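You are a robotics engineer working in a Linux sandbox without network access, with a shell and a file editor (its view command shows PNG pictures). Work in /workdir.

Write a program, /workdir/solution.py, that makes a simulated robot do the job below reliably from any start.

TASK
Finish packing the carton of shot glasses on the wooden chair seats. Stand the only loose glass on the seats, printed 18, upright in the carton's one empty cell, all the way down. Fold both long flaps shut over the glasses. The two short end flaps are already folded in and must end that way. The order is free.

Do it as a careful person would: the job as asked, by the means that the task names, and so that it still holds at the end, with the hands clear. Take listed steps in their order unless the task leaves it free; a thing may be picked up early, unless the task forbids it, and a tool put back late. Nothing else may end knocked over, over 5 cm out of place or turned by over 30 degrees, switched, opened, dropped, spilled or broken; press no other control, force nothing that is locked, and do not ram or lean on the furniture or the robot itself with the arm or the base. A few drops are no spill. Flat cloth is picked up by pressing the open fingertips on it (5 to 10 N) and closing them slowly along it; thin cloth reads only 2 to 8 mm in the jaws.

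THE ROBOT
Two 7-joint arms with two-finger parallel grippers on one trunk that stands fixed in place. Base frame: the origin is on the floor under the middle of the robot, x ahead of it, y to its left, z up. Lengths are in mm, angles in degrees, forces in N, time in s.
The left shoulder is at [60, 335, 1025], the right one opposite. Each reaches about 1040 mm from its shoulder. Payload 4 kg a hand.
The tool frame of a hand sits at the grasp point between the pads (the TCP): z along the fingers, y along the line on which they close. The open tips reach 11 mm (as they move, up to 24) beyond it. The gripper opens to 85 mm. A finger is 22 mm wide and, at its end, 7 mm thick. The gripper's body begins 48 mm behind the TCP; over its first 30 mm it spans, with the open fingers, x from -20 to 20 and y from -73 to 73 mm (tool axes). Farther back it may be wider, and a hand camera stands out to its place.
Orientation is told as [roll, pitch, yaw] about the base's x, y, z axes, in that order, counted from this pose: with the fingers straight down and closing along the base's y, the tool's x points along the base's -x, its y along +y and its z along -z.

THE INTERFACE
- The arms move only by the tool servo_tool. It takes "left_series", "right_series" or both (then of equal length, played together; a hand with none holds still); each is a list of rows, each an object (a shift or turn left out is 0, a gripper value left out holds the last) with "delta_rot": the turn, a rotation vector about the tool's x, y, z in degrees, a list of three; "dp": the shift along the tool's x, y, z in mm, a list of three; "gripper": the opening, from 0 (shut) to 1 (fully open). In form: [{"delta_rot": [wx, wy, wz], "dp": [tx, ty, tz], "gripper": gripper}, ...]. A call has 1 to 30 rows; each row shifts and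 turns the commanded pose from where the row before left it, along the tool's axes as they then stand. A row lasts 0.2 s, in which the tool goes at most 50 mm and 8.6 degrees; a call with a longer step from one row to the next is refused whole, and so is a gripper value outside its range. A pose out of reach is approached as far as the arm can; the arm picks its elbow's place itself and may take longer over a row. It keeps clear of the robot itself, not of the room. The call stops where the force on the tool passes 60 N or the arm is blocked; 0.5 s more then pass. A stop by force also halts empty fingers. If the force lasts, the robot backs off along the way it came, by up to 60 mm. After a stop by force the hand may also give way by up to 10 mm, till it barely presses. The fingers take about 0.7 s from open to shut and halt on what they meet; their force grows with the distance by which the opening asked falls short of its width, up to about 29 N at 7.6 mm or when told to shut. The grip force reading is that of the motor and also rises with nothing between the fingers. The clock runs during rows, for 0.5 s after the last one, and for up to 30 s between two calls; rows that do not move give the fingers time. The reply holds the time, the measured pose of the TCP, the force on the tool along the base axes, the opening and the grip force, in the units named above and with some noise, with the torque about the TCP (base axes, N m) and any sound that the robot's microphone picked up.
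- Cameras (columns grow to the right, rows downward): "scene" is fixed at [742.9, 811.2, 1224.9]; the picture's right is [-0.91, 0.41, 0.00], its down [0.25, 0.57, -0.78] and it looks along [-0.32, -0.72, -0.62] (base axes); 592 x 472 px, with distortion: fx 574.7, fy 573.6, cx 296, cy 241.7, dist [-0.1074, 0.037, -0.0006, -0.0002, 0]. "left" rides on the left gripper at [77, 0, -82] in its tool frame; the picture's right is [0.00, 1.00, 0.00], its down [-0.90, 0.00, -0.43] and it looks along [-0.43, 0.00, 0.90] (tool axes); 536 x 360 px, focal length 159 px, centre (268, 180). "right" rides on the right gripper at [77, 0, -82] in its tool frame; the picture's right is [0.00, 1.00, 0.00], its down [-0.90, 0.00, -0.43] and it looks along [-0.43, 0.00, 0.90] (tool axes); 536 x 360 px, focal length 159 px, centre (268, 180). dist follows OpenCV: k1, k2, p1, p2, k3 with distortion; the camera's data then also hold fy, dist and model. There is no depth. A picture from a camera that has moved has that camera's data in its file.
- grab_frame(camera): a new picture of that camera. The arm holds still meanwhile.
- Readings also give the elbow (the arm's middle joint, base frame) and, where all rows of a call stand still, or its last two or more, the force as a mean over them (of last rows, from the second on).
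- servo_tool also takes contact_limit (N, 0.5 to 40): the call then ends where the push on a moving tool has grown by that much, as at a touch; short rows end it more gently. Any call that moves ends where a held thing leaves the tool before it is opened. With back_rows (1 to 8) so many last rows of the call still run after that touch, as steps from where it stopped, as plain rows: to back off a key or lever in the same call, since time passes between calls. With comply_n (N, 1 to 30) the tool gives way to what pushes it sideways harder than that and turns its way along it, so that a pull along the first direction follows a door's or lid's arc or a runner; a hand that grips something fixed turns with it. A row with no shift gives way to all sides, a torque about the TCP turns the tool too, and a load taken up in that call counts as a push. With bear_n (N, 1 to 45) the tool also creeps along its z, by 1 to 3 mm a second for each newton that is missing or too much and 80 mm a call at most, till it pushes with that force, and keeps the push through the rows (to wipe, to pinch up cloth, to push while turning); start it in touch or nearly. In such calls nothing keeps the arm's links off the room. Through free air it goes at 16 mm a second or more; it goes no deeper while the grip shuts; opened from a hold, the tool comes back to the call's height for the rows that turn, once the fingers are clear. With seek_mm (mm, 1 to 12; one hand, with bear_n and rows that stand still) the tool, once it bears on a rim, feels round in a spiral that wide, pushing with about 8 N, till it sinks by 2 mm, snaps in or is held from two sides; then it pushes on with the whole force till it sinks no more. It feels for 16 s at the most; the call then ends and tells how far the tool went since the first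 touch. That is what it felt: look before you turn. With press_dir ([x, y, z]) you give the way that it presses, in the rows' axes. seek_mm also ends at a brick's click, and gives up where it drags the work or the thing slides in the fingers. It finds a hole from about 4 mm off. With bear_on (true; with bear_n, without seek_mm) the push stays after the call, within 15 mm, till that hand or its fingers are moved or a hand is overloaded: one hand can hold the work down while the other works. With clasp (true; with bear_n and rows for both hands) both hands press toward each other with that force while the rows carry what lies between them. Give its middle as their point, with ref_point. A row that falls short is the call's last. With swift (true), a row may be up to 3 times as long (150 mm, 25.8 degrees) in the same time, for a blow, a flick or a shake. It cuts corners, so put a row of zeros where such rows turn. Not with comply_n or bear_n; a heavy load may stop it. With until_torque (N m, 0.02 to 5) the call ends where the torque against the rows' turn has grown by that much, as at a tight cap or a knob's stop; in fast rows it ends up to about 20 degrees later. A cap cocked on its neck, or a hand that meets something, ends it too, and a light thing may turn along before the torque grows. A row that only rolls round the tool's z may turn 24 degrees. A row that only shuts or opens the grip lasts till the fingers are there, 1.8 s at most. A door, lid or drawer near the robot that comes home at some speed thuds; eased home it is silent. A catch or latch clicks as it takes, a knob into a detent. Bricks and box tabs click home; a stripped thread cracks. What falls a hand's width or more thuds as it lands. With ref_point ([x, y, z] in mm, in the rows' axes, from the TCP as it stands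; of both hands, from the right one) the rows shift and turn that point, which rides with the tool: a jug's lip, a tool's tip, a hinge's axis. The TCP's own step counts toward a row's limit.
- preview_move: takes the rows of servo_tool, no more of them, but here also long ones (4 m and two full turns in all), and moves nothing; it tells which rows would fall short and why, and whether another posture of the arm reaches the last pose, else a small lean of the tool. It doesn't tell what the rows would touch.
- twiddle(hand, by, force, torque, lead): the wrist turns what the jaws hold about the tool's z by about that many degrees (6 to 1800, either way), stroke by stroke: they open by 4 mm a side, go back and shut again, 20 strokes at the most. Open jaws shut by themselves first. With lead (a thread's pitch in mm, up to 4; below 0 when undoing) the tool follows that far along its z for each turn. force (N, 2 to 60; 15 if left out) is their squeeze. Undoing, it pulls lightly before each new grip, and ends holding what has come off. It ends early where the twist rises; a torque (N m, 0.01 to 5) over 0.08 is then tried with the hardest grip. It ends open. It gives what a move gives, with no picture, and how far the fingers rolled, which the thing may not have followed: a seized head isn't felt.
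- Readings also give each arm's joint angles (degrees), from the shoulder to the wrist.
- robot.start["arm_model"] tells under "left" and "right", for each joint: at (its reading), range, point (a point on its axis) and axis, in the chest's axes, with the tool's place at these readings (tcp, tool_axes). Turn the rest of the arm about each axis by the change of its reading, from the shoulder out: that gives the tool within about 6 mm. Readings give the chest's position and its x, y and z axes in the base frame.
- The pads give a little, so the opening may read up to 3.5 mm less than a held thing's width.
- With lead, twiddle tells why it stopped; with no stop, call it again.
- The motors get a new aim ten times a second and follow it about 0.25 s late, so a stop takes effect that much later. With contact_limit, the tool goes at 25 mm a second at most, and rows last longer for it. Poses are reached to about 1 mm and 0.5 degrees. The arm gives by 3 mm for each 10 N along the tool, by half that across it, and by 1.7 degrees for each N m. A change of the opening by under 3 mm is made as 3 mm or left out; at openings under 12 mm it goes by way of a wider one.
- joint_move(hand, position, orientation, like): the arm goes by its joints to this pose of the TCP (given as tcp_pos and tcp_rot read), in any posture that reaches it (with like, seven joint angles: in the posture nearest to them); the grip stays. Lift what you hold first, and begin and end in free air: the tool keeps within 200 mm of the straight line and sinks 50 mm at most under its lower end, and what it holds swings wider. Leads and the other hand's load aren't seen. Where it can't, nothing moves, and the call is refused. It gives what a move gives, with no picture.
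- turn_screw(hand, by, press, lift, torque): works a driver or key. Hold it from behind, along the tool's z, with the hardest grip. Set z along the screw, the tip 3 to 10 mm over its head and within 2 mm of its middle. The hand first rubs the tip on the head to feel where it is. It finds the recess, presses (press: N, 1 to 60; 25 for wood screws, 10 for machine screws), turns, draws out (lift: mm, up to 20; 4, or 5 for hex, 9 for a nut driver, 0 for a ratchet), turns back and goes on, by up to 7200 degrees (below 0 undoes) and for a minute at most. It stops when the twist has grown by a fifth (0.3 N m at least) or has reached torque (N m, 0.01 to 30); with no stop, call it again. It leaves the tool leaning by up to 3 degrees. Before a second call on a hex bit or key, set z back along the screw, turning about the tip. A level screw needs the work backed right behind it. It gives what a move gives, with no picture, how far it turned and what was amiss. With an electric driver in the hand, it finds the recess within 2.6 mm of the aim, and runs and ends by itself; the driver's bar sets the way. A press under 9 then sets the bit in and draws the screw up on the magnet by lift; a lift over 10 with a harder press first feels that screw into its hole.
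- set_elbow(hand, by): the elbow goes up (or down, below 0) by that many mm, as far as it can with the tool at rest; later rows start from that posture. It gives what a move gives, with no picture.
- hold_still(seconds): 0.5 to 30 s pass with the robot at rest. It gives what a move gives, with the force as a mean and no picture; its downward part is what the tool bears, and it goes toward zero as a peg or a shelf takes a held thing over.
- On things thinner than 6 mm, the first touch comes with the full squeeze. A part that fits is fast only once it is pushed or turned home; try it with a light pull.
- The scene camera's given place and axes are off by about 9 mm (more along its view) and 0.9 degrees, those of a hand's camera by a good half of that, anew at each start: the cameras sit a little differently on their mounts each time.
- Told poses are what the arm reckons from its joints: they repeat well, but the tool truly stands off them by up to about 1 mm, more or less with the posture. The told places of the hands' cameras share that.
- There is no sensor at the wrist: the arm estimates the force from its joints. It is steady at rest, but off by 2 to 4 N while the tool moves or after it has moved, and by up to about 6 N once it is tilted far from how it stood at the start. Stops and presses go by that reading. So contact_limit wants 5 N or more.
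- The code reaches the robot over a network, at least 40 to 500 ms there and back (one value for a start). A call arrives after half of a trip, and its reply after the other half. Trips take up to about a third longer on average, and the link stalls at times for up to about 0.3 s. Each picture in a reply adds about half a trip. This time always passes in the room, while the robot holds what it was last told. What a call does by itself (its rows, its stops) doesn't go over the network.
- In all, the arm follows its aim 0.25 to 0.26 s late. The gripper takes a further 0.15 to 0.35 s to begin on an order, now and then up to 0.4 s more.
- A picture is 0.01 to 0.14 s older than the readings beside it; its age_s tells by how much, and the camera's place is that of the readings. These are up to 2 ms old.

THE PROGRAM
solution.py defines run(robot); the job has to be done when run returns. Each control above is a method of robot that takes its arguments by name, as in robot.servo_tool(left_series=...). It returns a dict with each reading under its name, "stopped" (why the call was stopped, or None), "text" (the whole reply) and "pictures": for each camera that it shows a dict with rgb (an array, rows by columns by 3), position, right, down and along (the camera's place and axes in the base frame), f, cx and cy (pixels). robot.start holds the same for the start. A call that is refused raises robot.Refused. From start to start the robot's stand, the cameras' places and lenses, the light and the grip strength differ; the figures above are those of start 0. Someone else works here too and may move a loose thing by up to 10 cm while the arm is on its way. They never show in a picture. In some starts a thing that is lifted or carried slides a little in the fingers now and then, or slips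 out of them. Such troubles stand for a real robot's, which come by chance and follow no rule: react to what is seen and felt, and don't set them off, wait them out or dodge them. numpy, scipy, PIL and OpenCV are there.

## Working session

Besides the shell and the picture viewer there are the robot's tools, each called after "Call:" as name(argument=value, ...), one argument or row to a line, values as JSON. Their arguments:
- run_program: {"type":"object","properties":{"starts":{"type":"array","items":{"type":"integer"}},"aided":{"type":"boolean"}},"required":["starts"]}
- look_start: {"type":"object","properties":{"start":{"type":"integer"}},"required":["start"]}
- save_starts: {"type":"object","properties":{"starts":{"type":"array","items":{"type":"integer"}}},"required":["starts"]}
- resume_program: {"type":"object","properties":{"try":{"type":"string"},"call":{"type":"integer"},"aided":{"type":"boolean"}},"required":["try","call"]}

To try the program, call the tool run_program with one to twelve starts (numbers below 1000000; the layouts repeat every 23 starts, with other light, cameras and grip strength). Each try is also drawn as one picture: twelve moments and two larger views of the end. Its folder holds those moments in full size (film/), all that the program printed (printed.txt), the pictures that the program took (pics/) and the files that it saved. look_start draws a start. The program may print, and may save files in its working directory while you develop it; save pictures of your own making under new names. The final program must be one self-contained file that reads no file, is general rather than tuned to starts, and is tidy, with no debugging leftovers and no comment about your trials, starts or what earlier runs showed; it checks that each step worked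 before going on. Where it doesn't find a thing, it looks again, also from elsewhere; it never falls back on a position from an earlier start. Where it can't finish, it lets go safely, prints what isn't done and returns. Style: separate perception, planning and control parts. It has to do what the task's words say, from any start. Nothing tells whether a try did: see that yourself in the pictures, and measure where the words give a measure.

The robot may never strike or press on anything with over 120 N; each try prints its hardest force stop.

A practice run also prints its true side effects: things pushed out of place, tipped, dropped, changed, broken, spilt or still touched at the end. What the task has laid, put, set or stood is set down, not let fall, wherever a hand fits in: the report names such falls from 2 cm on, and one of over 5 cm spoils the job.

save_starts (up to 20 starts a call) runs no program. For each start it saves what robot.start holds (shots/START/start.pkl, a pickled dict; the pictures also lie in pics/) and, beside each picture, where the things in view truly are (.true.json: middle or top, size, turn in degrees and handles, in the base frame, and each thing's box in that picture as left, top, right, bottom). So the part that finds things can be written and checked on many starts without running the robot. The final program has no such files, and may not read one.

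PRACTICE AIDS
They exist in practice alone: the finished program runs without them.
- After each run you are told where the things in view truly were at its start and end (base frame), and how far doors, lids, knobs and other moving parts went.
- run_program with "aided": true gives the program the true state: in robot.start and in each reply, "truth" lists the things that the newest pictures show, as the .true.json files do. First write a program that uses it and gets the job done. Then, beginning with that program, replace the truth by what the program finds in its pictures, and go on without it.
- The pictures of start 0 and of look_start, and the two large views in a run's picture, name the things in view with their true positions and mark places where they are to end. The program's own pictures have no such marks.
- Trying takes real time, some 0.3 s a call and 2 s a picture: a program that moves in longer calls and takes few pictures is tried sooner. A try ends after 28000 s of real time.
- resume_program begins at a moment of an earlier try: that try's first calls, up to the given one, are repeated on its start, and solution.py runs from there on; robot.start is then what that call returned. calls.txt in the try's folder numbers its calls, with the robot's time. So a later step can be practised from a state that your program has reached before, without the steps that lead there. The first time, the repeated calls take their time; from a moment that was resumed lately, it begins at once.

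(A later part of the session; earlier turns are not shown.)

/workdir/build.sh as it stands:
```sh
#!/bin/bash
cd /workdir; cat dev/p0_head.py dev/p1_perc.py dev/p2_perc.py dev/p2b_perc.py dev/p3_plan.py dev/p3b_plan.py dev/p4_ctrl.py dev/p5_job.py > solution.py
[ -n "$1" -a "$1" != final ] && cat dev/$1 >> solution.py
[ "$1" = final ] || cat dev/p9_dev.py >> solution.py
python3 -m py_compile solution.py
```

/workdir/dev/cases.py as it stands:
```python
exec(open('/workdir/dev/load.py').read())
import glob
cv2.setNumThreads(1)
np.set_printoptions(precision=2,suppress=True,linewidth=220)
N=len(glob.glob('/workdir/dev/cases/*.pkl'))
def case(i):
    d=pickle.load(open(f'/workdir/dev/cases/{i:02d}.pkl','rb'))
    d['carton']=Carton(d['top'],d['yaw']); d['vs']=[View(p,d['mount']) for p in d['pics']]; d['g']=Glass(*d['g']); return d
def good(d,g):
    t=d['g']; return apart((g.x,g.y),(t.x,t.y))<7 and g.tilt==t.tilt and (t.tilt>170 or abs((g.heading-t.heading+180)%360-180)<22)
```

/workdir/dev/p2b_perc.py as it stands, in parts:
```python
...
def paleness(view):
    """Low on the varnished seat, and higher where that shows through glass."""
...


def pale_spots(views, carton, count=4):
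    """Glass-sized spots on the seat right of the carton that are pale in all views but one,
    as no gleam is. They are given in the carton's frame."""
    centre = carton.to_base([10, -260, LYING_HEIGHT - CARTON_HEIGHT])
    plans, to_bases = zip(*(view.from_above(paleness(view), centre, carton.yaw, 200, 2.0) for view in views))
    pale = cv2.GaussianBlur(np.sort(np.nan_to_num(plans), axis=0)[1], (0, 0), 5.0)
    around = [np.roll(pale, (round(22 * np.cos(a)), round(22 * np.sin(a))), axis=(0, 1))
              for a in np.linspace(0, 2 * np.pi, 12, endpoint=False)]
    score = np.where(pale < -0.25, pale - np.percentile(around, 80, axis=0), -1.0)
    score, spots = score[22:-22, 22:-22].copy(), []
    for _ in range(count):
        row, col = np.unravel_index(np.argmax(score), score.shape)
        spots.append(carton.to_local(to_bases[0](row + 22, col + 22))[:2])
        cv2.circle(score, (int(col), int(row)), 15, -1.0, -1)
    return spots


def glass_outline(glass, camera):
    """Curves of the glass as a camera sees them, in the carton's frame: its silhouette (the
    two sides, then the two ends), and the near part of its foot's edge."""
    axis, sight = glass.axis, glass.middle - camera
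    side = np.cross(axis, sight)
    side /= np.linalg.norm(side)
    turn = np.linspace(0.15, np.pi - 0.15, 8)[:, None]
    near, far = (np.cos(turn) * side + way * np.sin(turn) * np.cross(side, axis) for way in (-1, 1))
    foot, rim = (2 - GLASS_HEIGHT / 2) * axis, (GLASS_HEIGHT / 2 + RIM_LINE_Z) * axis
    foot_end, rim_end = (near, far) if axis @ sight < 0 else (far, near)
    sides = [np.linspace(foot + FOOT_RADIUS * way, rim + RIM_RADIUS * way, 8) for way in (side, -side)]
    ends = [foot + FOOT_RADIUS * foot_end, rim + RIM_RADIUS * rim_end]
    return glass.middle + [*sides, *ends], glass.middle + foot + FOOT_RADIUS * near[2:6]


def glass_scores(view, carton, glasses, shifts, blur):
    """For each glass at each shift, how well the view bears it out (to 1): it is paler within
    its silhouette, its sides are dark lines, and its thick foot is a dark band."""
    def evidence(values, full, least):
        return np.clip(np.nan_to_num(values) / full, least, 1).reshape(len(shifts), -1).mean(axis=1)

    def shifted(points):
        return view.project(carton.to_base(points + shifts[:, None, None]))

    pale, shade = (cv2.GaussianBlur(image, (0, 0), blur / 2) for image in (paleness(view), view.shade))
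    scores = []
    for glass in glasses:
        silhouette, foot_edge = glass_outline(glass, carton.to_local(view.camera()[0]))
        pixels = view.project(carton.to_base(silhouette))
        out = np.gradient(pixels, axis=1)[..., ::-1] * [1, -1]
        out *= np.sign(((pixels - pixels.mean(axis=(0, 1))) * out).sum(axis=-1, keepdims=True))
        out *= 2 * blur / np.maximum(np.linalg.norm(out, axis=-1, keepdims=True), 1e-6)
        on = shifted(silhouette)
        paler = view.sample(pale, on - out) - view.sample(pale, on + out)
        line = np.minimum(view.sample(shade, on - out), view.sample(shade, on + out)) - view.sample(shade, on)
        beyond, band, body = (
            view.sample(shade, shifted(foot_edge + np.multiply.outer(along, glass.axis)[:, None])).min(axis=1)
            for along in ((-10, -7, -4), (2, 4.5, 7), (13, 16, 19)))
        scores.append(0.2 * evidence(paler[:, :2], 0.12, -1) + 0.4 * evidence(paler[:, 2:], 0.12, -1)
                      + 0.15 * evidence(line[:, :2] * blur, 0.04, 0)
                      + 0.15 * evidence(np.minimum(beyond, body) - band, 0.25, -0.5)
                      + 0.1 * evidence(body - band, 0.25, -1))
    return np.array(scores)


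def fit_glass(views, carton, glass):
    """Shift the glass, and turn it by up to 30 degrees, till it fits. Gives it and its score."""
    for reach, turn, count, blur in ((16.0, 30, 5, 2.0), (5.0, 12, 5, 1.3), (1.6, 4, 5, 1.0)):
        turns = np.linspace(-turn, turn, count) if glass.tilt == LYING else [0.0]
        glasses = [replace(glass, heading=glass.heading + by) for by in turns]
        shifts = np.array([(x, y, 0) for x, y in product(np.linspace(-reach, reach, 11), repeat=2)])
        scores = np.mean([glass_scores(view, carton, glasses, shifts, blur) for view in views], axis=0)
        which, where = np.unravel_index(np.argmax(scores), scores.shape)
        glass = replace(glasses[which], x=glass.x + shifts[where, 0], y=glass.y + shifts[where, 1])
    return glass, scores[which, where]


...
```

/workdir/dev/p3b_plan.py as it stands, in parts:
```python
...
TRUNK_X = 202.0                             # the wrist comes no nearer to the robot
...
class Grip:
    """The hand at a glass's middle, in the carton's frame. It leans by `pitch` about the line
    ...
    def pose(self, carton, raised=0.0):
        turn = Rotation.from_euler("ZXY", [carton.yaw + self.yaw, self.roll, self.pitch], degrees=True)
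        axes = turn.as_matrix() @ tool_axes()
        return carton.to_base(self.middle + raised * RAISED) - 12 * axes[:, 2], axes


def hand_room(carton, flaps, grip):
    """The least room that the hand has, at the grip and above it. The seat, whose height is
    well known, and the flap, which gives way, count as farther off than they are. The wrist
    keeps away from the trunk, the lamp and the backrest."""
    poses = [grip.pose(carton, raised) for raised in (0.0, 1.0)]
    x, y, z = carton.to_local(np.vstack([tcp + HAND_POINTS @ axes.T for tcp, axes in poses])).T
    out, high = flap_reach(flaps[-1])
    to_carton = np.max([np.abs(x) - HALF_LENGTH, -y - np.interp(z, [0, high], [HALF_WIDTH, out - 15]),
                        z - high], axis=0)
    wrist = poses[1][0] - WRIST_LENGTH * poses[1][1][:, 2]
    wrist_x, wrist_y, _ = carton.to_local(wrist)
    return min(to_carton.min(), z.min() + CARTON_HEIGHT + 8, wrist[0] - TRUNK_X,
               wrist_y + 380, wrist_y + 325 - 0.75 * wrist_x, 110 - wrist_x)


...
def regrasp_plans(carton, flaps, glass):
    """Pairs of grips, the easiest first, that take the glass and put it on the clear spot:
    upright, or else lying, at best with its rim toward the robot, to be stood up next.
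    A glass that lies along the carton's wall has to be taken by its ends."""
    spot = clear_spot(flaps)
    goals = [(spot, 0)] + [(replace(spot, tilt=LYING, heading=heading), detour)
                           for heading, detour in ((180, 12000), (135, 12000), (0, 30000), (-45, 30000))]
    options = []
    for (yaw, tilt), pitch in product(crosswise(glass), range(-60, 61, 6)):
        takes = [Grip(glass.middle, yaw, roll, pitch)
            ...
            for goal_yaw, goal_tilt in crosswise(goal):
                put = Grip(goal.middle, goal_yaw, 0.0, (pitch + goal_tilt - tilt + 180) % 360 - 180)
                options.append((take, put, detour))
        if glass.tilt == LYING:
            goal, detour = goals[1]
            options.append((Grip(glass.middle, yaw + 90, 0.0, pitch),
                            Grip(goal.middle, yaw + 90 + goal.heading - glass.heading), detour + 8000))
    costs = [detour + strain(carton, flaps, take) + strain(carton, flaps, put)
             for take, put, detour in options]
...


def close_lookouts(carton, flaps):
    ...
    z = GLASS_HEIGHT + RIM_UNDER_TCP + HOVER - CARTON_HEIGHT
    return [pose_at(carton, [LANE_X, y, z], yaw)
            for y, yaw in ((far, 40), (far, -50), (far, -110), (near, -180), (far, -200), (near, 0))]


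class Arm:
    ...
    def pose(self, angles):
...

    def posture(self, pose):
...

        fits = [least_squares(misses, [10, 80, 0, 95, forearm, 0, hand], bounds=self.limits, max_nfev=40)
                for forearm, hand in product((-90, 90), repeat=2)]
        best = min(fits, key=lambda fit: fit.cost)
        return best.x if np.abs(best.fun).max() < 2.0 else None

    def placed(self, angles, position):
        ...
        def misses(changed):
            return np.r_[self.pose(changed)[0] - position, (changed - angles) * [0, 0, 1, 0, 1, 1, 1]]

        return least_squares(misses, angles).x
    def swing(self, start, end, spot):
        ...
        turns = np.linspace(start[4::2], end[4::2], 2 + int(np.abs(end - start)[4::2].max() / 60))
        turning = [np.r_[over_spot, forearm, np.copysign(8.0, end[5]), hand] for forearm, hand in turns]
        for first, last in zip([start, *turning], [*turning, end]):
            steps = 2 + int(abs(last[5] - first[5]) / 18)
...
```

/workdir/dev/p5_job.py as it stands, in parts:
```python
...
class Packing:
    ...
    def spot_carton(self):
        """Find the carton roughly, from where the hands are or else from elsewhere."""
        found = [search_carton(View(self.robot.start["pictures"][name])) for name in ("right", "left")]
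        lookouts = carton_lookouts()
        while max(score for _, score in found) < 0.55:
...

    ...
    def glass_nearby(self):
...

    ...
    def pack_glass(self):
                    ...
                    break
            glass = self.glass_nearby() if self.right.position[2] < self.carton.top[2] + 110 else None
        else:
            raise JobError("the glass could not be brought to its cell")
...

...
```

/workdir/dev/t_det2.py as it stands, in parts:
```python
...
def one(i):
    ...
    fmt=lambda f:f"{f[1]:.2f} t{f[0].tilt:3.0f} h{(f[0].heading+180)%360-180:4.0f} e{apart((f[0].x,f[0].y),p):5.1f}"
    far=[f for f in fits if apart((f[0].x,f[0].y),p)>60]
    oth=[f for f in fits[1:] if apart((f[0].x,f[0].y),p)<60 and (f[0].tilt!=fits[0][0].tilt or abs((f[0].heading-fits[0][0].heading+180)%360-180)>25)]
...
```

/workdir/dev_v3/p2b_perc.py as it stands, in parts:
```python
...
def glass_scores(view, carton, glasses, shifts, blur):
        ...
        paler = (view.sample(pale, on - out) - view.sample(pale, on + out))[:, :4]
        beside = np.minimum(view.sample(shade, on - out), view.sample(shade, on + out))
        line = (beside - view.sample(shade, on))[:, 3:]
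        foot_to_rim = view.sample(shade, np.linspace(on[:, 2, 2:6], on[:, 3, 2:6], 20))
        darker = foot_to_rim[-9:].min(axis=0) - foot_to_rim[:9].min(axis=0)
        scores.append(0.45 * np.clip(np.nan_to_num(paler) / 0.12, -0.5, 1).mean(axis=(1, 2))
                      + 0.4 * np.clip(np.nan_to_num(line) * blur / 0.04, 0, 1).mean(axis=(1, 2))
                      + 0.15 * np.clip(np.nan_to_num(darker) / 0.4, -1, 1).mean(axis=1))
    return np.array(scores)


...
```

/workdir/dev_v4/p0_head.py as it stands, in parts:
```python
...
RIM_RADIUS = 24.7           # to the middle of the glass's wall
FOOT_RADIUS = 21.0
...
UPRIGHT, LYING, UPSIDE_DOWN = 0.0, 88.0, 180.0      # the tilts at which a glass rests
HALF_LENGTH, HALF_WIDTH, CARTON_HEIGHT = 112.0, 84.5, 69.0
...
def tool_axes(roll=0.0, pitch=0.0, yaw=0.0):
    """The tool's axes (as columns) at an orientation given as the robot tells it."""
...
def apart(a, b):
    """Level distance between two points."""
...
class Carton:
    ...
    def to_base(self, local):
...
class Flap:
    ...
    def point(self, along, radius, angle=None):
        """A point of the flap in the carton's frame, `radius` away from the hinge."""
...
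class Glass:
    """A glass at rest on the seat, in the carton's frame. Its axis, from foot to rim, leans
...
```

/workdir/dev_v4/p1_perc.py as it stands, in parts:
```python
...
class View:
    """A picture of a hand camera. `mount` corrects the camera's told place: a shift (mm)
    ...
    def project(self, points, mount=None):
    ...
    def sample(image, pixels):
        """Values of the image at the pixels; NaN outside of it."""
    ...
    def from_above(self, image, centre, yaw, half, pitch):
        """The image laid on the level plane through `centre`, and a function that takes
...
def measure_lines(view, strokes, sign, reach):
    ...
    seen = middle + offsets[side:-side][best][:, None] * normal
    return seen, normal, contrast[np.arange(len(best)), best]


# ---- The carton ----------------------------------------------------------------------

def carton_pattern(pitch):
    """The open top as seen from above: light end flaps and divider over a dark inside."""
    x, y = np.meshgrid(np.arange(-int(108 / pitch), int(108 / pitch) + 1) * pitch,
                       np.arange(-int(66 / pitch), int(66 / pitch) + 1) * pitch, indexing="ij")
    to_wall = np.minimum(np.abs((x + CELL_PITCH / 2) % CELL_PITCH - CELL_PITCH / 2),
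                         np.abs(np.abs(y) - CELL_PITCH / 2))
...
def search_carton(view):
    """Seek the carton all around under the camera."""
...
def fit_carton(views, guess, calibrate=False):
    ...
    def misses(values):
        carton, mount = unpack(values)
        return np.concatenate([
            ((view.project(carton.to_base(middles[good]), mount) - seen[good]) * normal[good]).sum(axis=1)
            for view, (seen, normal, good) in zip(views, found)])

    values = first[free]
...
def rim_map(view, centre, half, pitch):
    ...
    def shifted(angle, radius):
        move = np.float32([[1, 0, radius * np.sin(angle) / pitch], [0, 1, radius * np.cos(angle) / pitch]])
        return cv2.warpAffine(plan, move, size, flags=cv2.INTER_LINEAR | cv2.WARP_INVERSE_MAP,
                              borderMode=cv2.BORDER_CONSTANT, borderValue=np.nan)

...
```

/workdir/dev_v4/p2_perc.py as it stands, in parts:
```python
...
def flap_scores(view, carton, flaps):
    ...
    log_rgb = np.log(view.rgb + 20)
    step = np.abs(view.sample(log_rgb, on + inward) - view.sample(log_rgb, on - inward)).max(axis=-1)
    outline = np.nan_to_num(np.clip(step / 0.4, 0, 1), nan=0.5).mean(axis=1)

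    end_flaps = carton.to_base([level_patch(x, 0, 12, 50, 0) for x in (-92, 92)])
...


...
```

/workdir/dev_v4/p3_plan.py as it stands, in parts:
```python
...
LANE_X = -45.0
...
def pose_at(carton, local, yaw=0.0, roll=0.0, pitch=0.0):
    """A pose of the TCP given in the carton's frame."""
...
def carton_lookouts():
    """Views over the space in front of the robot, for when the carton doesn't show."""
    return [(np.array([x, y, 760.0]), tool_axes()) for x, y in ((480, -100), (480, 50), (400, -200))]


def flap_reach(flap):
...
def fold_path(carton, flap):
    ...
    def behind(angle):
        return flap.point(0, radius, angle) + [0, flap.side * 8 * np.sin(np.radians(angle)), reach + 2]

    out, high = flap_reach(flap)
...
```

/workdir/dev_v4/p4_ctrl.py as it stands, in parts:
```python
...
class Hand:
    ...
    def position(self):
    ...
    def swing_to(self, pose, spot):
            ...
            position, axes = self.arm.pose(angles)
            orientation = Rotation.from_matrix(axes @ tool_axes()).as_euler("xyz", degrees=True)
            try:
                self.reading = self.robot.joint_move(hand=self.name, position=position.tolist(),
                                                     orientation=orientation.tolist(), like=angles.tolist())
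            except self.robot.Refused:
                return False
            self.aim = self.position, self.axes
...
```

```bash
cd /workdir && export OMP_NUM_THREADS=1 && python3 - <<'EOF'
s=open('dev/p2b_perc.py').read()
a=s.index('def fit_glass')
s=s[:a]+'''def fit_glass(views, carton, glass, reach, turns, blur):
    """The glass at the shift (within `reach`) and the turn that fit best, and its score."""
    glasses = [replace(glass, heading=glass.heading + by) for by in turns if glass.tilt == LYING or not by]
    shifts = np.array([(x, y, 0) for x, y in product(np.linspace(-reach, reach, 11), repeat=2)])
    scores = np.mean([glass_scores(view, carton, glasses, shifts, blur) for view in views], axis=0)
    which, where = np.unravel_index(np.argmax(scores), scores.shape)
    moved = replace(glasses[which], x=glass.x + shifts[where, 0], y=glass.y + shifts[where, 1])
    return moved, scores[which, where]


def find_fallen_glass(views, carton):
    """The glass on the seat, whichever way it rests, or None."""
    rests = [(UPRIGHT, 0), (UPSIDE_DOWN, 0)] + [(LYING, heading) for heading in range(-165, 181, 15)]
    fits = [(Glass(*spot, *rest), 0.0) for spot, rest in product(pale_spots(views, carton), rests)]
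    for count, reach, turns, blur in ((len(fits), 16.0, [0], 2.0), (20, 5.0, [-5, 0, 5], 1.3),
                                      (6, 1.6, [-4, -2, 0, 2, 4], 1.0)):
        fits = [fit_glass(views, carton, glass, reach, turns, blur) for glass, _ in fits[:count]]
        fits.sort(key=lambda fit: -fit[1])
    glass, score = fits[0]
    return glass if score > 0.29 else None


'''
open('dev/p2b_perc.py','w').write(s)
s=open('dev/t_det2.py').read()
a=s.index('    rests='); b=s.index('    fmt=')
s=s[:a]+'''    G=globals(); src2=src[src.index('def find_fallen_glass'):]; src2=src2[:src2.index('    glass, score = fits[0]')]+'    return fits\\n'; exec(src2,G)
    fits=find_fallen_glass(vs,c)
    G['_ps']=ps=pale_spots; G['pale_spots']=lambda v,c:[s for s in spots if apart(s,p)>70] or [(100,-400)]; farfits=find_fallen_glass(vs,c) if i%3==0 else []; G['pale_spots']=ps
'''+s[b:].replace("far=[f for f in fits if","far=[f for f in farfits if")
open('dev/t_det2.py','w').write(s)
EOF
time timeout 575 python3 dev/t_det2.py
```

```text
 0 025_start13_0  wall h   0 spots [9, 246, 149, 275]   OK  0.47 t 88 h   0 e  1.7 | 0.33 t 88 h-170 e  6.2 | far 0.23 12s
 1 025_start15_0  wall h   0 spots [241, 4, 154, 270]   OK  0.45 t 88 h  -2 e  2.7 | 0.35 t 88 h 137 e 13.6 | far  6s
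 2 025_start18_0  wall h 180 spots [11, 245, 148, 273]  OK  0.35 t 88 h 177 e  1.4 | 0.28 t 88 h 145 e  7.0 | far  6s
 3 026_start12_0  wall h 180 spots [240, 9, 154, 269]   OK  0.39 t 88 h-180 e  1.1 | 0.27 t 88 h-142 e  8.0 | far 0.22 15s
 4 026_start12_1  free h -28 spots [3, 204, 132, 29]    OK  0.43 t 88 h -35 e  1.1 | 0.39 t 88 h 155 e  2.3 | far  6s
 5 026_start12_2  wall h  90 spots [237, 19, 13, 147]   OK  0.52 t 88 h  92 e  2.9 |  | far  5s
 6 026_start19_0  wall h   0 spots [7, 262, 149, 234]   OK  0.41 t 88 h   0 e  0.1 | 0.28 t 88 h-180 e  2.1 | far 0.19 14s
 7 026_start19_1  wall h  -8 spots [6, 257, 151, 229]   OK  0.48 t 88 h  -8 e  1.0 | 0.40 t 88 h 168 e  2.5 | far  9s
 8 026_start19_2  wall h  57 spots [15, 15, 238, 134]   OK  0.56 t 88 h  56 e  1.6 |  | far  8s
 9 026_start19_3  up   h   0 spots [11, 20, 179, 152]   OK  0.54 t180 h   0 e  1.4 | 0.36 t 88 h -95 e  9.0 | far 0.20 15s
10 026_start19_4  up   h   0 spots [6, 131, 103, 105]   OK  0.52 t180 h   0 e  1.3 | 0.38 t  0 h   0 e  2.8 | far  8s
11 026_start4_0   wall h 180 spots [233, 8, 154, 263]   OK  0.41 t 88 h-180 e  1.9 | 0.32 t 88 h 151 e 14.4 | far  6s
12 026_start9_0   wall h 180 spots [240, 9, 149, 269]   OK  0.45 t 88 h 178 e  0.8 | 0.33 t 88 h-155 e  2.7 | far 0.23 11s
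13 026_start9_1   wall h  81 spots [238, 17, 18, 140]   OK  0.56 t 88 h  80 e  0.8 |  | far  6s
14 026_start9_2   wall h -10 spots [3, 234, 146, 264]   OK  0.52 t 88 h -10 e  0.9 | 0.41 t 88 h 170 e  2.6 | far  8s
15 026_start9_3   up   h   0 spots [6, 25, 148, 69]     OK  0.57 t180 h   0 e  1.2 | 0.38 t 88 h-170 e  8.8 | far 0.23 10s
16 026_start9_4   up   h   0 spots [5, 109, 135, 31]    OK  0.52 t180 h   0 e  1.4 | 0.40 t 88 h -75 e  3.0 | far  5s
17 029_start12_0  wall h 180 spots [235, 9, 158, 265]   OK  0.48 t 88 h 178 e  2.3 | 0.35 t 88 h   5 e  4.3 | far  6s
18 023_start10    free h-175 spots [6, 26, 92, 36]      OK  0.72 t 88 h-175 e  0.7 | 0.49 t 88 h   2 e  4.0 | far 0.23 11s
19 023_start11    free h 173 spots [7, 23, 129, 35]     OK  0.70 t 88 h 174 e  1.1 |  | far  5s
20 023_start12    free h-158 spots [8, 22, 38, 125]     OK  0.76 t 88 h-157 e  0.8 |  | far  7s
21 023_start3     free h  55 spots [7, 25, 90, 113]     OK  0.67 t 88 h  57 e  1.8 |  | far 0.26 10s
22 023_start9     free h  28 spots [10, 21, 94, 120]    OK  0.64 t 88 h  28 e  1.0 |  | far  7s
23 024_start10    wall h   0 spots [6, 237, 153, 267]   OK  0.46 t 88 h  -2 e  3.0 | 0.34 t 88 h 173 e  4.9 | far  7s
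24 024_start10    wall h   0 spots [6, 235, 151, 265]   OK  0.44 t 88 h   0 e  2.7 | 0.32 t 88 h -35 e 13.0 | far 0.26 10s
25 024_start7     up   h   0 spots [1, 103, 30, 32]     OK  0.55 t180 h   0 e  1.9 | 0.36 t 88 h   2 e  6.3 | far  5s
26 024_start7     up   h   0 spots [7, 87, 32, 35]      OK  0.46 t180 h   0 e  2.1 | 0.35 t  0 h   0 e  4.8 | far  5s
27 024_start7     up   h   0 spots [9, 87, 30, 36]      OK  0.46 t180 h   0 e  1.9 | 0.36 t  0 h   0 e  5.9 | far 0.17 7s
28 032_start10    wall h   0 spots [3, 239, 151, 268]   OK  0.46 t 88 h  -3 e  0.6 | 0.34 t 88 h  30 e 12.4 | far  6s
29 032_start10    free h 180 spots [5, 29, 88, 33]      OK  0.70 t 88 h-177 e  0.6 | 0.42 t 88 h  -4 e  4.9 | far  7s
30 032_start7     wall h   0 spots [6, 244, 153, 274]   OK  0.36 t 88 h   3 e  1.1 | 0.35 t 88 h-180 e  5.5 | far 0.24 12s
31 032_start7     free h 180 spots [6, 28, 88, 35]      OK  0.66 t 88 h-180 e  1.4 | 0.44 t 88 h   3 e  4.9 | far  7s
32 034_start17    wall h   0 spots [3, 246, 155, 274]   OK  0.44 t 88 h  -2 e  1.7 | 0.38 t 88 h 173 e  5.8 | far  6s
33 034_start17    free h 180 spots [2, 29, 33, 88]      OK  0.64 t 88 h-180 e  0.9 | 0.43 t 88 h  -4 e  2.4 | far 0.15 8s
34 034_start20    up   h   0 spots [2, 135, 163, 30]    OK  0.52 t180 h   0 e  1.3 | 0.30 t 88 h  65 e  7.4 | far  5s
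35 034_start20    free h   0 spots [9, 25, 86, 37]      OK  0.62 t 88 h   0 e  1.1 | 0.43 t 88 h 173 e  4.3 | far  6s
36 034_start20    free h 135 spots [3, 28, 34, 91]      OK  0.63 t 88 h 135 e  1.7 | 0.49 t 88 h -38 e  4.0 | far 0.18 11s
37 034_start21    wall h   0 spots [5, 246, 153, 276]   OK  0.32 t 88 h   0 e  2.5 | 0.29 t 88 h 176 e  5.5 | far  8s
38 034_start21    wall h   0 spots [5, 244, 153, 274]   OK  0.33 t 88 h   0 e  2.3 | 0.29 t 88 h 176 e  5.6 | far  7s
39 034_start3     up   h   0 spots [4, 110, 138, 230]   OK  0.53 t180 h   0 e  2.7 | 0.38 t  0 h   0 e  2.5 | far 0.22 11s
40 034_start3     free h   0 spots [8, 24, 85, 38]      OK  0.61 t 88 h   4 e  0.8 | 0.40 t 88 h  80 e 11.0 | far  8s
41 034_start3     free h 135 spots [2, 32, 31, 91]      OK  0.63 t 88 h 133 e  1.0 | 0.45 t 88 h -42 e  4.8 | far  8s
42 034_start6     wall h   0 spots [242, 3, 164, 271]   OK  0.53 t 88 h  -2 e  2.3 | 0.33 t 88 h-180 e  5.3 | far 0.21 13s
43 034_start6     free h 180 spots [4, 27, 34, 90]      OK  0.69 t 88 h-180 e  0.6 | 0.45 t 88 h  -2 e  3.2 | far  8s
44 016_start0_0   old  h-160 spots [12, 19, 99, 41]     OK  0.65 t 88 h-162 e  1.8 |  | far  7s
45 016_start0_1   old  h  44 spots [12, 20, 118, 38]    OK  0.65 t 88 h  45 e  4.4 |  | far 0.21 9s
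46 016_start0_2   old  h 171 spots [5, 26, 84, 35]      OK  0.77 t 88 h 170 e  1.7 | 0.51 t 88 h -12 e  4.8 | far  6s
47 017_start1_0   old  h  77 spots [2, 79, 32, 29]      OK  0.59 t 88 h  78 e  2.7 | 0.45 t 88 h -97 e  5.5 | far  6s
48 017_start1_1   old  h -88 spots [8, 24, 36, 56]      OK  0.64 t 88 h -88 e  1.2 |  | far 0.26 10s
49 017_start4_0   old  h  82 spots [5, 222, 79, 27]     OK  0.59 t 88 h  80 e  1.0 | 0.44 t 88 h  33 e  8.5 | far  6s
50 017_start4_1   old  h 128 spots [7, 85, 194, 26]     OK  0.67 t 88 h 127 e  0.8 |  | far  5s
51 017_start4_2   old  h 132 spots [7, 84, 211, 26]     OK  0.65 t 88 h 127 e  0.6 |  | far 0.23 10s
52 017_start4_3   old  h 180 spots [6, 243, 26, 36]     OK  0.63 t 88 h 178 e  1.0 | 0.43 t 88 h  83 e 12.4 | far  6s
53 017_start5_0   old  h-160 spots [13, 186, 214, 19]   OK  0.52 t 88 h-162 e  1.8 |  | far  6s
54 017_start7_0   old  h-143 spots [13, 18, 117, 147]   OK  0.63 t 88 h-143 e  1.6 | 0.54 t 88 h  33 e  3.4 | far 0.26 10s
55 017_start7_1   old  h  25 spots [7, 26, 112, 39]     OK  0.65 t 88 h  28 e  2.8 |  | far  5s
56 017_start7_2   old  h 110 spots [1, 29, 76, 31]      OK  0.73 t 88 h 112 e  2.3 | 0.53 t 88 h -71 e  5.1 | far  5s
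57 017_start7_3   old  h 180 spots [9, 22, 82, 40]      OK  0.69 t 88 h 178 e  1.7 |  | far 0.23 10s
real	3m58.422s
user	7m43.370s
sys	0m1.328s
```

```bash
cd /workdir && cp -r dev dev_v5_tmp && rm -rf dev_v5_tmp/cases dev_v5_tmp/*.pkl && mv dev_v5_tmp dev_v5 && ./build.sh final && awk 'length>100{print FILENAME":"FNR": "length}' dev/p[0-5]*.py; python3 -m pyflakes solution.py 2>&1 | head; python3 - <<'EOF'
import re,ast
s=open('/workdir/solution.py').read()
t=ast.parse(s)
names=[]
for n in ast.walk(t):
    if isinstance(n,(ast.FunctionDef,ast.ClassDef)): names.append(n.name)
for n in t.body:
    if isinstance(n,ast.Assign):
        for x in ast.walk(n.targets[0]):
            if isinstance(x,ast.Name): names.append(x.id)
print([n for n in names if len(re.findall(r'\b'+n+r'\b',s))<2])
print(len(s.splitlines()))
EOF
```

```text
dev/p1_perc.py:152: 106
dev/p1_perc.py:187: 107
dev/p2_perc.py:85: 101
dev/p2b_perc.py:12: 109
dev/p2b_perc.py:35: 103
dev/p2b_perc.py:49: 103
dev/p2b_perc.py:59: 110
dev/p2b_perc.py:61: 110
dev/p2b_perc.py:63: 101
dev/p2b_perc.py:72: 107
dev/p2b_perc.py:82: 101
dev/p3_plan.py:57: 101
dev/p3_plan.py:111: 103
dev/p3b_plan.py:24: 103
dev/p3b_plan.py:36: 102
dev/p3b_plan.py:65: 105
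dev/p3b_plan.py:78: 103
dev/p3b_plan.py:89: 101
dev/p3b_plan.py:116: 105
dev/p3b_plan.py:124: 102
dev/p3b_plan.py:133: 104
dev/p4_ctrl.py:123: 108
dev/p5_job.py:24: 103
dev/p5_job.py:249: 102
python3.13: No module named pyflakes
[]
1303
```

```bash
cd /workdir && python3 - <<'EOF'
def sub(f,*pairs):
    s=open('dev/'+f).read()
    for a,b in pairs:
        assert s.count(a)==1,(f,a,s.count(a))
        s=s.replace(a,b)
    open('dev/'+f,'w').write(s)

sub('p1_perc.py',
('''        return np.concatenate([
            ((view.project(carton.to_base(middles[good]), mount) - seen[good]) * normal[good]).sum(axis=1)
            for view, (seen, normal, good) in zip(views, found)])
''','''        return line_misses(views, found, carton.to_base(middles), mount)
'''),
('''        return np.concatenate([
            ((view.project(centre + middles[good]) - seen[good]) * normal[good]).sum(axis=1)
            for view, (seen, normal, good) in zip(views, found)])
''','''        return line_misses(views, found, centre + middles)
'''),
('''    return seen, normal, contrast[np.arange(len(best)), best]

''','''    return seen, normal, contrast[np.arange(len(best)), best]


def line_misses(views, found, points, mount=None):
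    """By how many pixels the points lie beside the lines that were found for them."""
    return np.concatenate([
        ((view.project(points[good], mount) - seen[good]) * normal[good]).sum(axis=1)
        for view, (seen, normal, good) in zip(views, found)])

'''),
('''        move = np.float32([[1, 0, radius * np.sin(angle) / pitch], [0, 1, radius * np.cos(angle) / pitch]])
''','''        move = np.float32([[1, 0, radius * np.sin(angle) / pitch],
                           [0, 1, radius * np.cos(angle) / pitch]])
'''))
sub('p2_perc.py',
('''    step = np.abs(view.sample(log_rgb, on + inward) - view.sample(log_rgb, on - inward)).max(axis=-1)
    outline = np.nan_to_num(np.clip(step / 0.4, 0, 1), nan=0.5).mean(axis=1)
''','''    step = np.abs(view.sample(log_rgb, on + inward) - view.sample(log_rgb, on - inward))
    outline = np.nan_to_num(np.clip(step.max(axis=-1) / 0.4, 0, 1), nan=0.5).mean(axis=1)
'''))
sub('p2b_perc.py',
('''    plans, to_bases = zip(*(view.from_above(paleness(view), centre, carton.yaw, 200, 2.0) for view in views))
''','''    plans, to_bases = zip(*(view.from_above(paleness(view), centre, carton.yaw, 200, 2.0)
                            for view in views))
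'''),
('''    sides = [np.linspace(foot + FOOT_RADIUS * way, rim + RIM_RADIUS * way, 8) for way in (side, -side)]
''','''    sides = [np.linspace(foot + FOOT_RADIUS * way, rim + RIM_RADIUS * way, 8)
             for way in (side, -side)]
'''),
('''        return np.clip(np.nan_to_num(values) / full, least, 1).reshape(len(shifts), -1).mean(axis=1)
''','''        return np.clip(np.nan_to_num(values) / full, least, 1).reshape(len(shifts), -1).mean(axis=1)
'''),
('''    pale, shade = (cv2.GaussianBlur(image, (0, 0), blur / 2) for image in (paleness(view), view.shade))
''','''    def darkest(edge, axis, distances):
        return view.sample(shade, shifted(edge + np.outer(distances, axis)[:, None])).min(axis=1)

    pale = cv2.GaussianBlur(paleness(view), (0, 0), blur / 2)
    shade = cv2.GaussianBlur(view.shade, (0, 0), blur / 2)
'''),
('''        line = np.minimum(view.sample(shade, on - out), view.sample(shade, on + out)) - view.sample(shade, on)
        beyond, band, body = (
            view.sample(shade, shifted(foot_edge + np.multiply.outer(along, glass.axis)[:, None])).min(axis=1)
            for along in ((-10, -7, -4), (2, 4.5, 7), (13, 16, 19)))
        scores.append(0.2 * evidence(paler[:, :2], 0.12, -1) + 0.4 * evidence(paler[:, 2:], 0.12, -1)
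''','''        beside = np.minimum(view.sample(shade, on - out), view.sample(shade, on + out))
        line = beside - view.sample(shade, on)
        beyond, band, body = (darkest(foot_edge, glass.axis, distances)
                              for distances in ((-10, -7, -4), (2, 4.5, 7), (13, 16, 19)))
        scores.append(0.2 * evidence(paler[:, :2], 0.12, -1)
                      + 0.4 * evidence(paler[:, 2:], 0.12, -1)
'''),
('''    glasses = [replace(glass, heading=glass.heading + by) for by in turns if glass.tilt == LYING or not by]
''','''    turns = turns if glass.tilt == LYING else [0]
    glasses = [replace(glass, heading=glass.heading + by) for by in turns]
'''),
('''    rests = [(UPRIGHT, 0), (UPSIDE_DOWN, 0)] + [(LYING, heading) for heading in range(-165, 181, 15)]
''','''    rests = [(UPRIGHT, 0), (UPSIDE_DOWN, 0), *product([LYING], range(-165, 181, 15))]
'''))
sub('p3_plan.py',
('''    return [(np.array([x, y, 760.0]), tool_axes()) for x, y in ((480, -100), (480, 50), (400, -200))]
''','''    return [(np.array([x, y, 760.0]), tool_axes())
            for x, y in ((480, -100), (480, 50), (400, -200))]
'''),
('''        return flap.point(0, radius, angle) + [0, flap.side * 8 * np.sin(np.radians(angle)), reach + 2]
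''','''        outward = flap.side * 8 * np.sin(np.radians(angle))
        return flap.point(0, radius, angle) + [0, outward, reach + 2]
'''))
sub('p3b_plan.py',
('''        turn = Rotation.from_euler("ZXY", [carton.yaw + self.yaw, self.roll, self.pitch], degrees=True)
        axes = turn.as_matrix() @ tool_axes()
''','''        angles = [carton.yaw + self.yaw, self.roll, self.pitch]
        axes = Rotation.from_euler("ZXY", angles, degrees=True).as_matrix() @ tool_axes()
'''),
('''    to_carton = np.max([np.abs(x) - HALF_LENGTH, -y - np.interp(z, [0, high], [HALF_WIDTH, out - 15]),
                        z - high], axis=0)
''','''    wall = np.interp(z, [0, high], [HALF_WIDTH, out - 15])
    to_carton = np.max([np.abs(x) - HALF_LENGTH, -y - wall, z - high], axis=0)
'''),
('''    return min(to_carton.min(), z.min() + CARTON_HEIGHT + 8, wrist[0] - TRUNK_X,
               wrist_y + 380, wrist_y + 325 - 0.75 * wrist_x, 110 - wrist_x)
''','''    to_seat, to_trunk = z.min() + CARTON_HEIGHT + 8, wrist[0] - TRUNK_X
    to_lamp, to_backrest = wrist_y + min(380, 325 - 0.75 * wrist_x), 110 - wrist_x
    return min(to_carton.min(), to_seat, to_trunk, to_lamp, to_backrest)
'''),
('''    goals = [(spot, 0)] + [(replace(spot, tilt=LYING, heading=heading), detour)
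                           for heading, detour in ((180, 12000), (135, 12000), (0, 30000), (-45, 30000))]
''','''    detours = {180: 12000, 135: 12000, 0: 30000, -45: 30000}
    goals = [(spot, 0)] + [(replace(spot, tilt=LYING, heading=heading), detour)
                           for heading, detour in detours.items()]
'''),
('''                put = Grip(goal.middle, goal_yaw, 0.0, (pitch + goal_tilt - tilt + 180) % 360 - 180)
                options.append((take, put, detour))
''','''                goal_pitch = (pitch + goal_tilt - tilt + 180) % 360 - 180
                options.append((take, Grip(goal.middle, goal_yaw, 0.0, goal_pitch), detour))
'''),
('''            options.append((Grip(glass.middle, yaw + 90, 0.0, pitch),
                            Grip(goal.middle, yaw + 90 + goal.heading - glass.heading), detour + 8000))
''','''            by_ends = Grip(glass.middle, yaw + 90, 0.0, pitch)
            put = Grip(goal.middle, by_ends.yaw + goal.heading - glass.heading)
            options.append((by_ends, put, detour + 8000))
'''),
('''    return [pose_at(carton, [LANE_X, y, z], yaw)
            for y, yaw in ((far, 40), (far, -50), (far, -110), (near, -180), (far, -200), (near, 0))]
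''','''    places = [(far, 40), (far, -50), (far, -110), (near, -180), (far, -200), (near, 0)]
    return [pose_at(carton, [LANE_X, y, z], yaw) for y, yaw in places]
'''),
('''        fits = [least_squares(misses, [10, 80, 0, 95, forearm, 0, hand], bounds=self.limits, max_nfev=40)
                for forearm, hand in product((-90, 90), repeat=2)]
''','''        guesses = [[10, 80, 0, 95, forearm, 0, hand] for forearm in (-90, 90) for hand in (-90, 90)]
        fits = [least_squares(misses, guess, bounds=self.limits, max_nfev=40) for guess in guesses]
'''),
('''            return np.r_[self.pose(changed)[0] - position, (changed - angles) * [0, 0, 1, 0, 1, 1, 1]]
''','''            kept = (changed - angles) * [0, 0, 1, 0, 1, 1, 1]
            return np.r_[self.pose(changed)[0] - position, kept]
'''),
('''        turning = [np.r_[over_spot, forearm, np.copysign(8.0, end[5]), hand] for forearm, hand in turns]
''','''        bend = np.copysign(8.0, end[5])
        turning = [np.r_[over_spot, forearm, bend, hand] for forearm, hand in turns]
'''))
sub('p4_ctrl.py',
('''            orientation = Rotation.from_matrix(axes @ tool_axes()).as_euler("xyz", degrees=True)
            try:
                self.reading = self.robot.joint_move(hand=self.name, position=position.tolist(),
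                                                     orientation=orientation.tolist(), like=angles.tolist())
''','''            orientation = Rotation.from_matrix(axes @ tool_axes()).as_euler("xyz", degrees=True)
            try:
                self.reading = self.robot.joint_move(
                    hand=self.name, position=position.tolist(), orientation=orientation.tolist(),
                    like=angles.tolist())
'''))
sub('p5_job.py',
('''        found = [search_carton(View(self.robot.start["pictures"][name])) for name in ("right", "left")]
''','''        pictures = self.robot.start["pictures"]
        found = [search_carton(View(pictures[name])) for name in ("right", "left")]
'''),
('''            glass = self.glass_nearby() if self.right.position[2] < self.carton.top[2] + 110 else None
''','''            is_low = self.right.position[2] < self.carton.top[2] + 110
            glass = self.glass_nearby() if is_low else None
'''))
EOF
./build.sh final; awk 'length>100{print FILENAME":"FNR": "length}' dev/p[0-5]*.py; OMP_NUM_THREADS=1 python3 dev/t_det2.py 2 30 37 38 26
```

```text
 2 025_start18_0  wall h 180 spots [11, 245, 148, 273]  OK  0.35 t 88 h 177 e  1.4 | 0.28 t 88 h 145 e  7.0 | far  6s
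30 032_start7     wall h   0 spots [6, 244, 153, 274]   OK  0.36 t 88 h   3 e  1.1 | 0.35 t 88 h-180 e  5.5 | far 0.24 15s
37 034_start21    wall h   0 spots [5, 246, 153, 276]   OK  0.32 t 88 h   0 e  2.5 | 0.29 t 88 h 176 e  5.5 | far  7s
38 034_start21    wall h   0 spots [5, 244, 153, 274]   OK  0.33 t 88 h   0 e  2.3 | 0.29 t 88 h 176 e  5.6 | far  7s
26 024_start7     up   h   0 spots [7, 87, 32, 35]      OK  0.46 t180 h   0 e  2.1 | 0.35 t  0 h   0 e  4.8 | far  7s
```

```bash
cd /workdir && sed -i "s/^KINDS=.*/KINDS=['free','free','stand','wall']; SEED=2/" dev/p8_fall.py && ./build.sh p8_fall.py && tail -3 dev/p8_fall.py; cat rep2.py
```

```text
        def __getattr__(s,n): return start if n=='start' else getattr(robot,n)
    _plain(R())
KINDS=['free','free','stand','wall']; SEED=2
import sys,glob,re
for d in sorted(glob.glob(f'runs/{sys.argv[1]}_start*'),key=lambda s:int(s.split('start')[1])):
    t=open(d+'/trace.txt').read().split('\n'); print(d,len(t))
    for x in t:
        if 'REFUSED' in x or '= regrasp' in x or '= find_fallen' in x or 'left the tool' in x or 'blocked' in x or '= is_seated' in x: print('   ',re.sub(r'np.float64','',x.strip())[:170])
```

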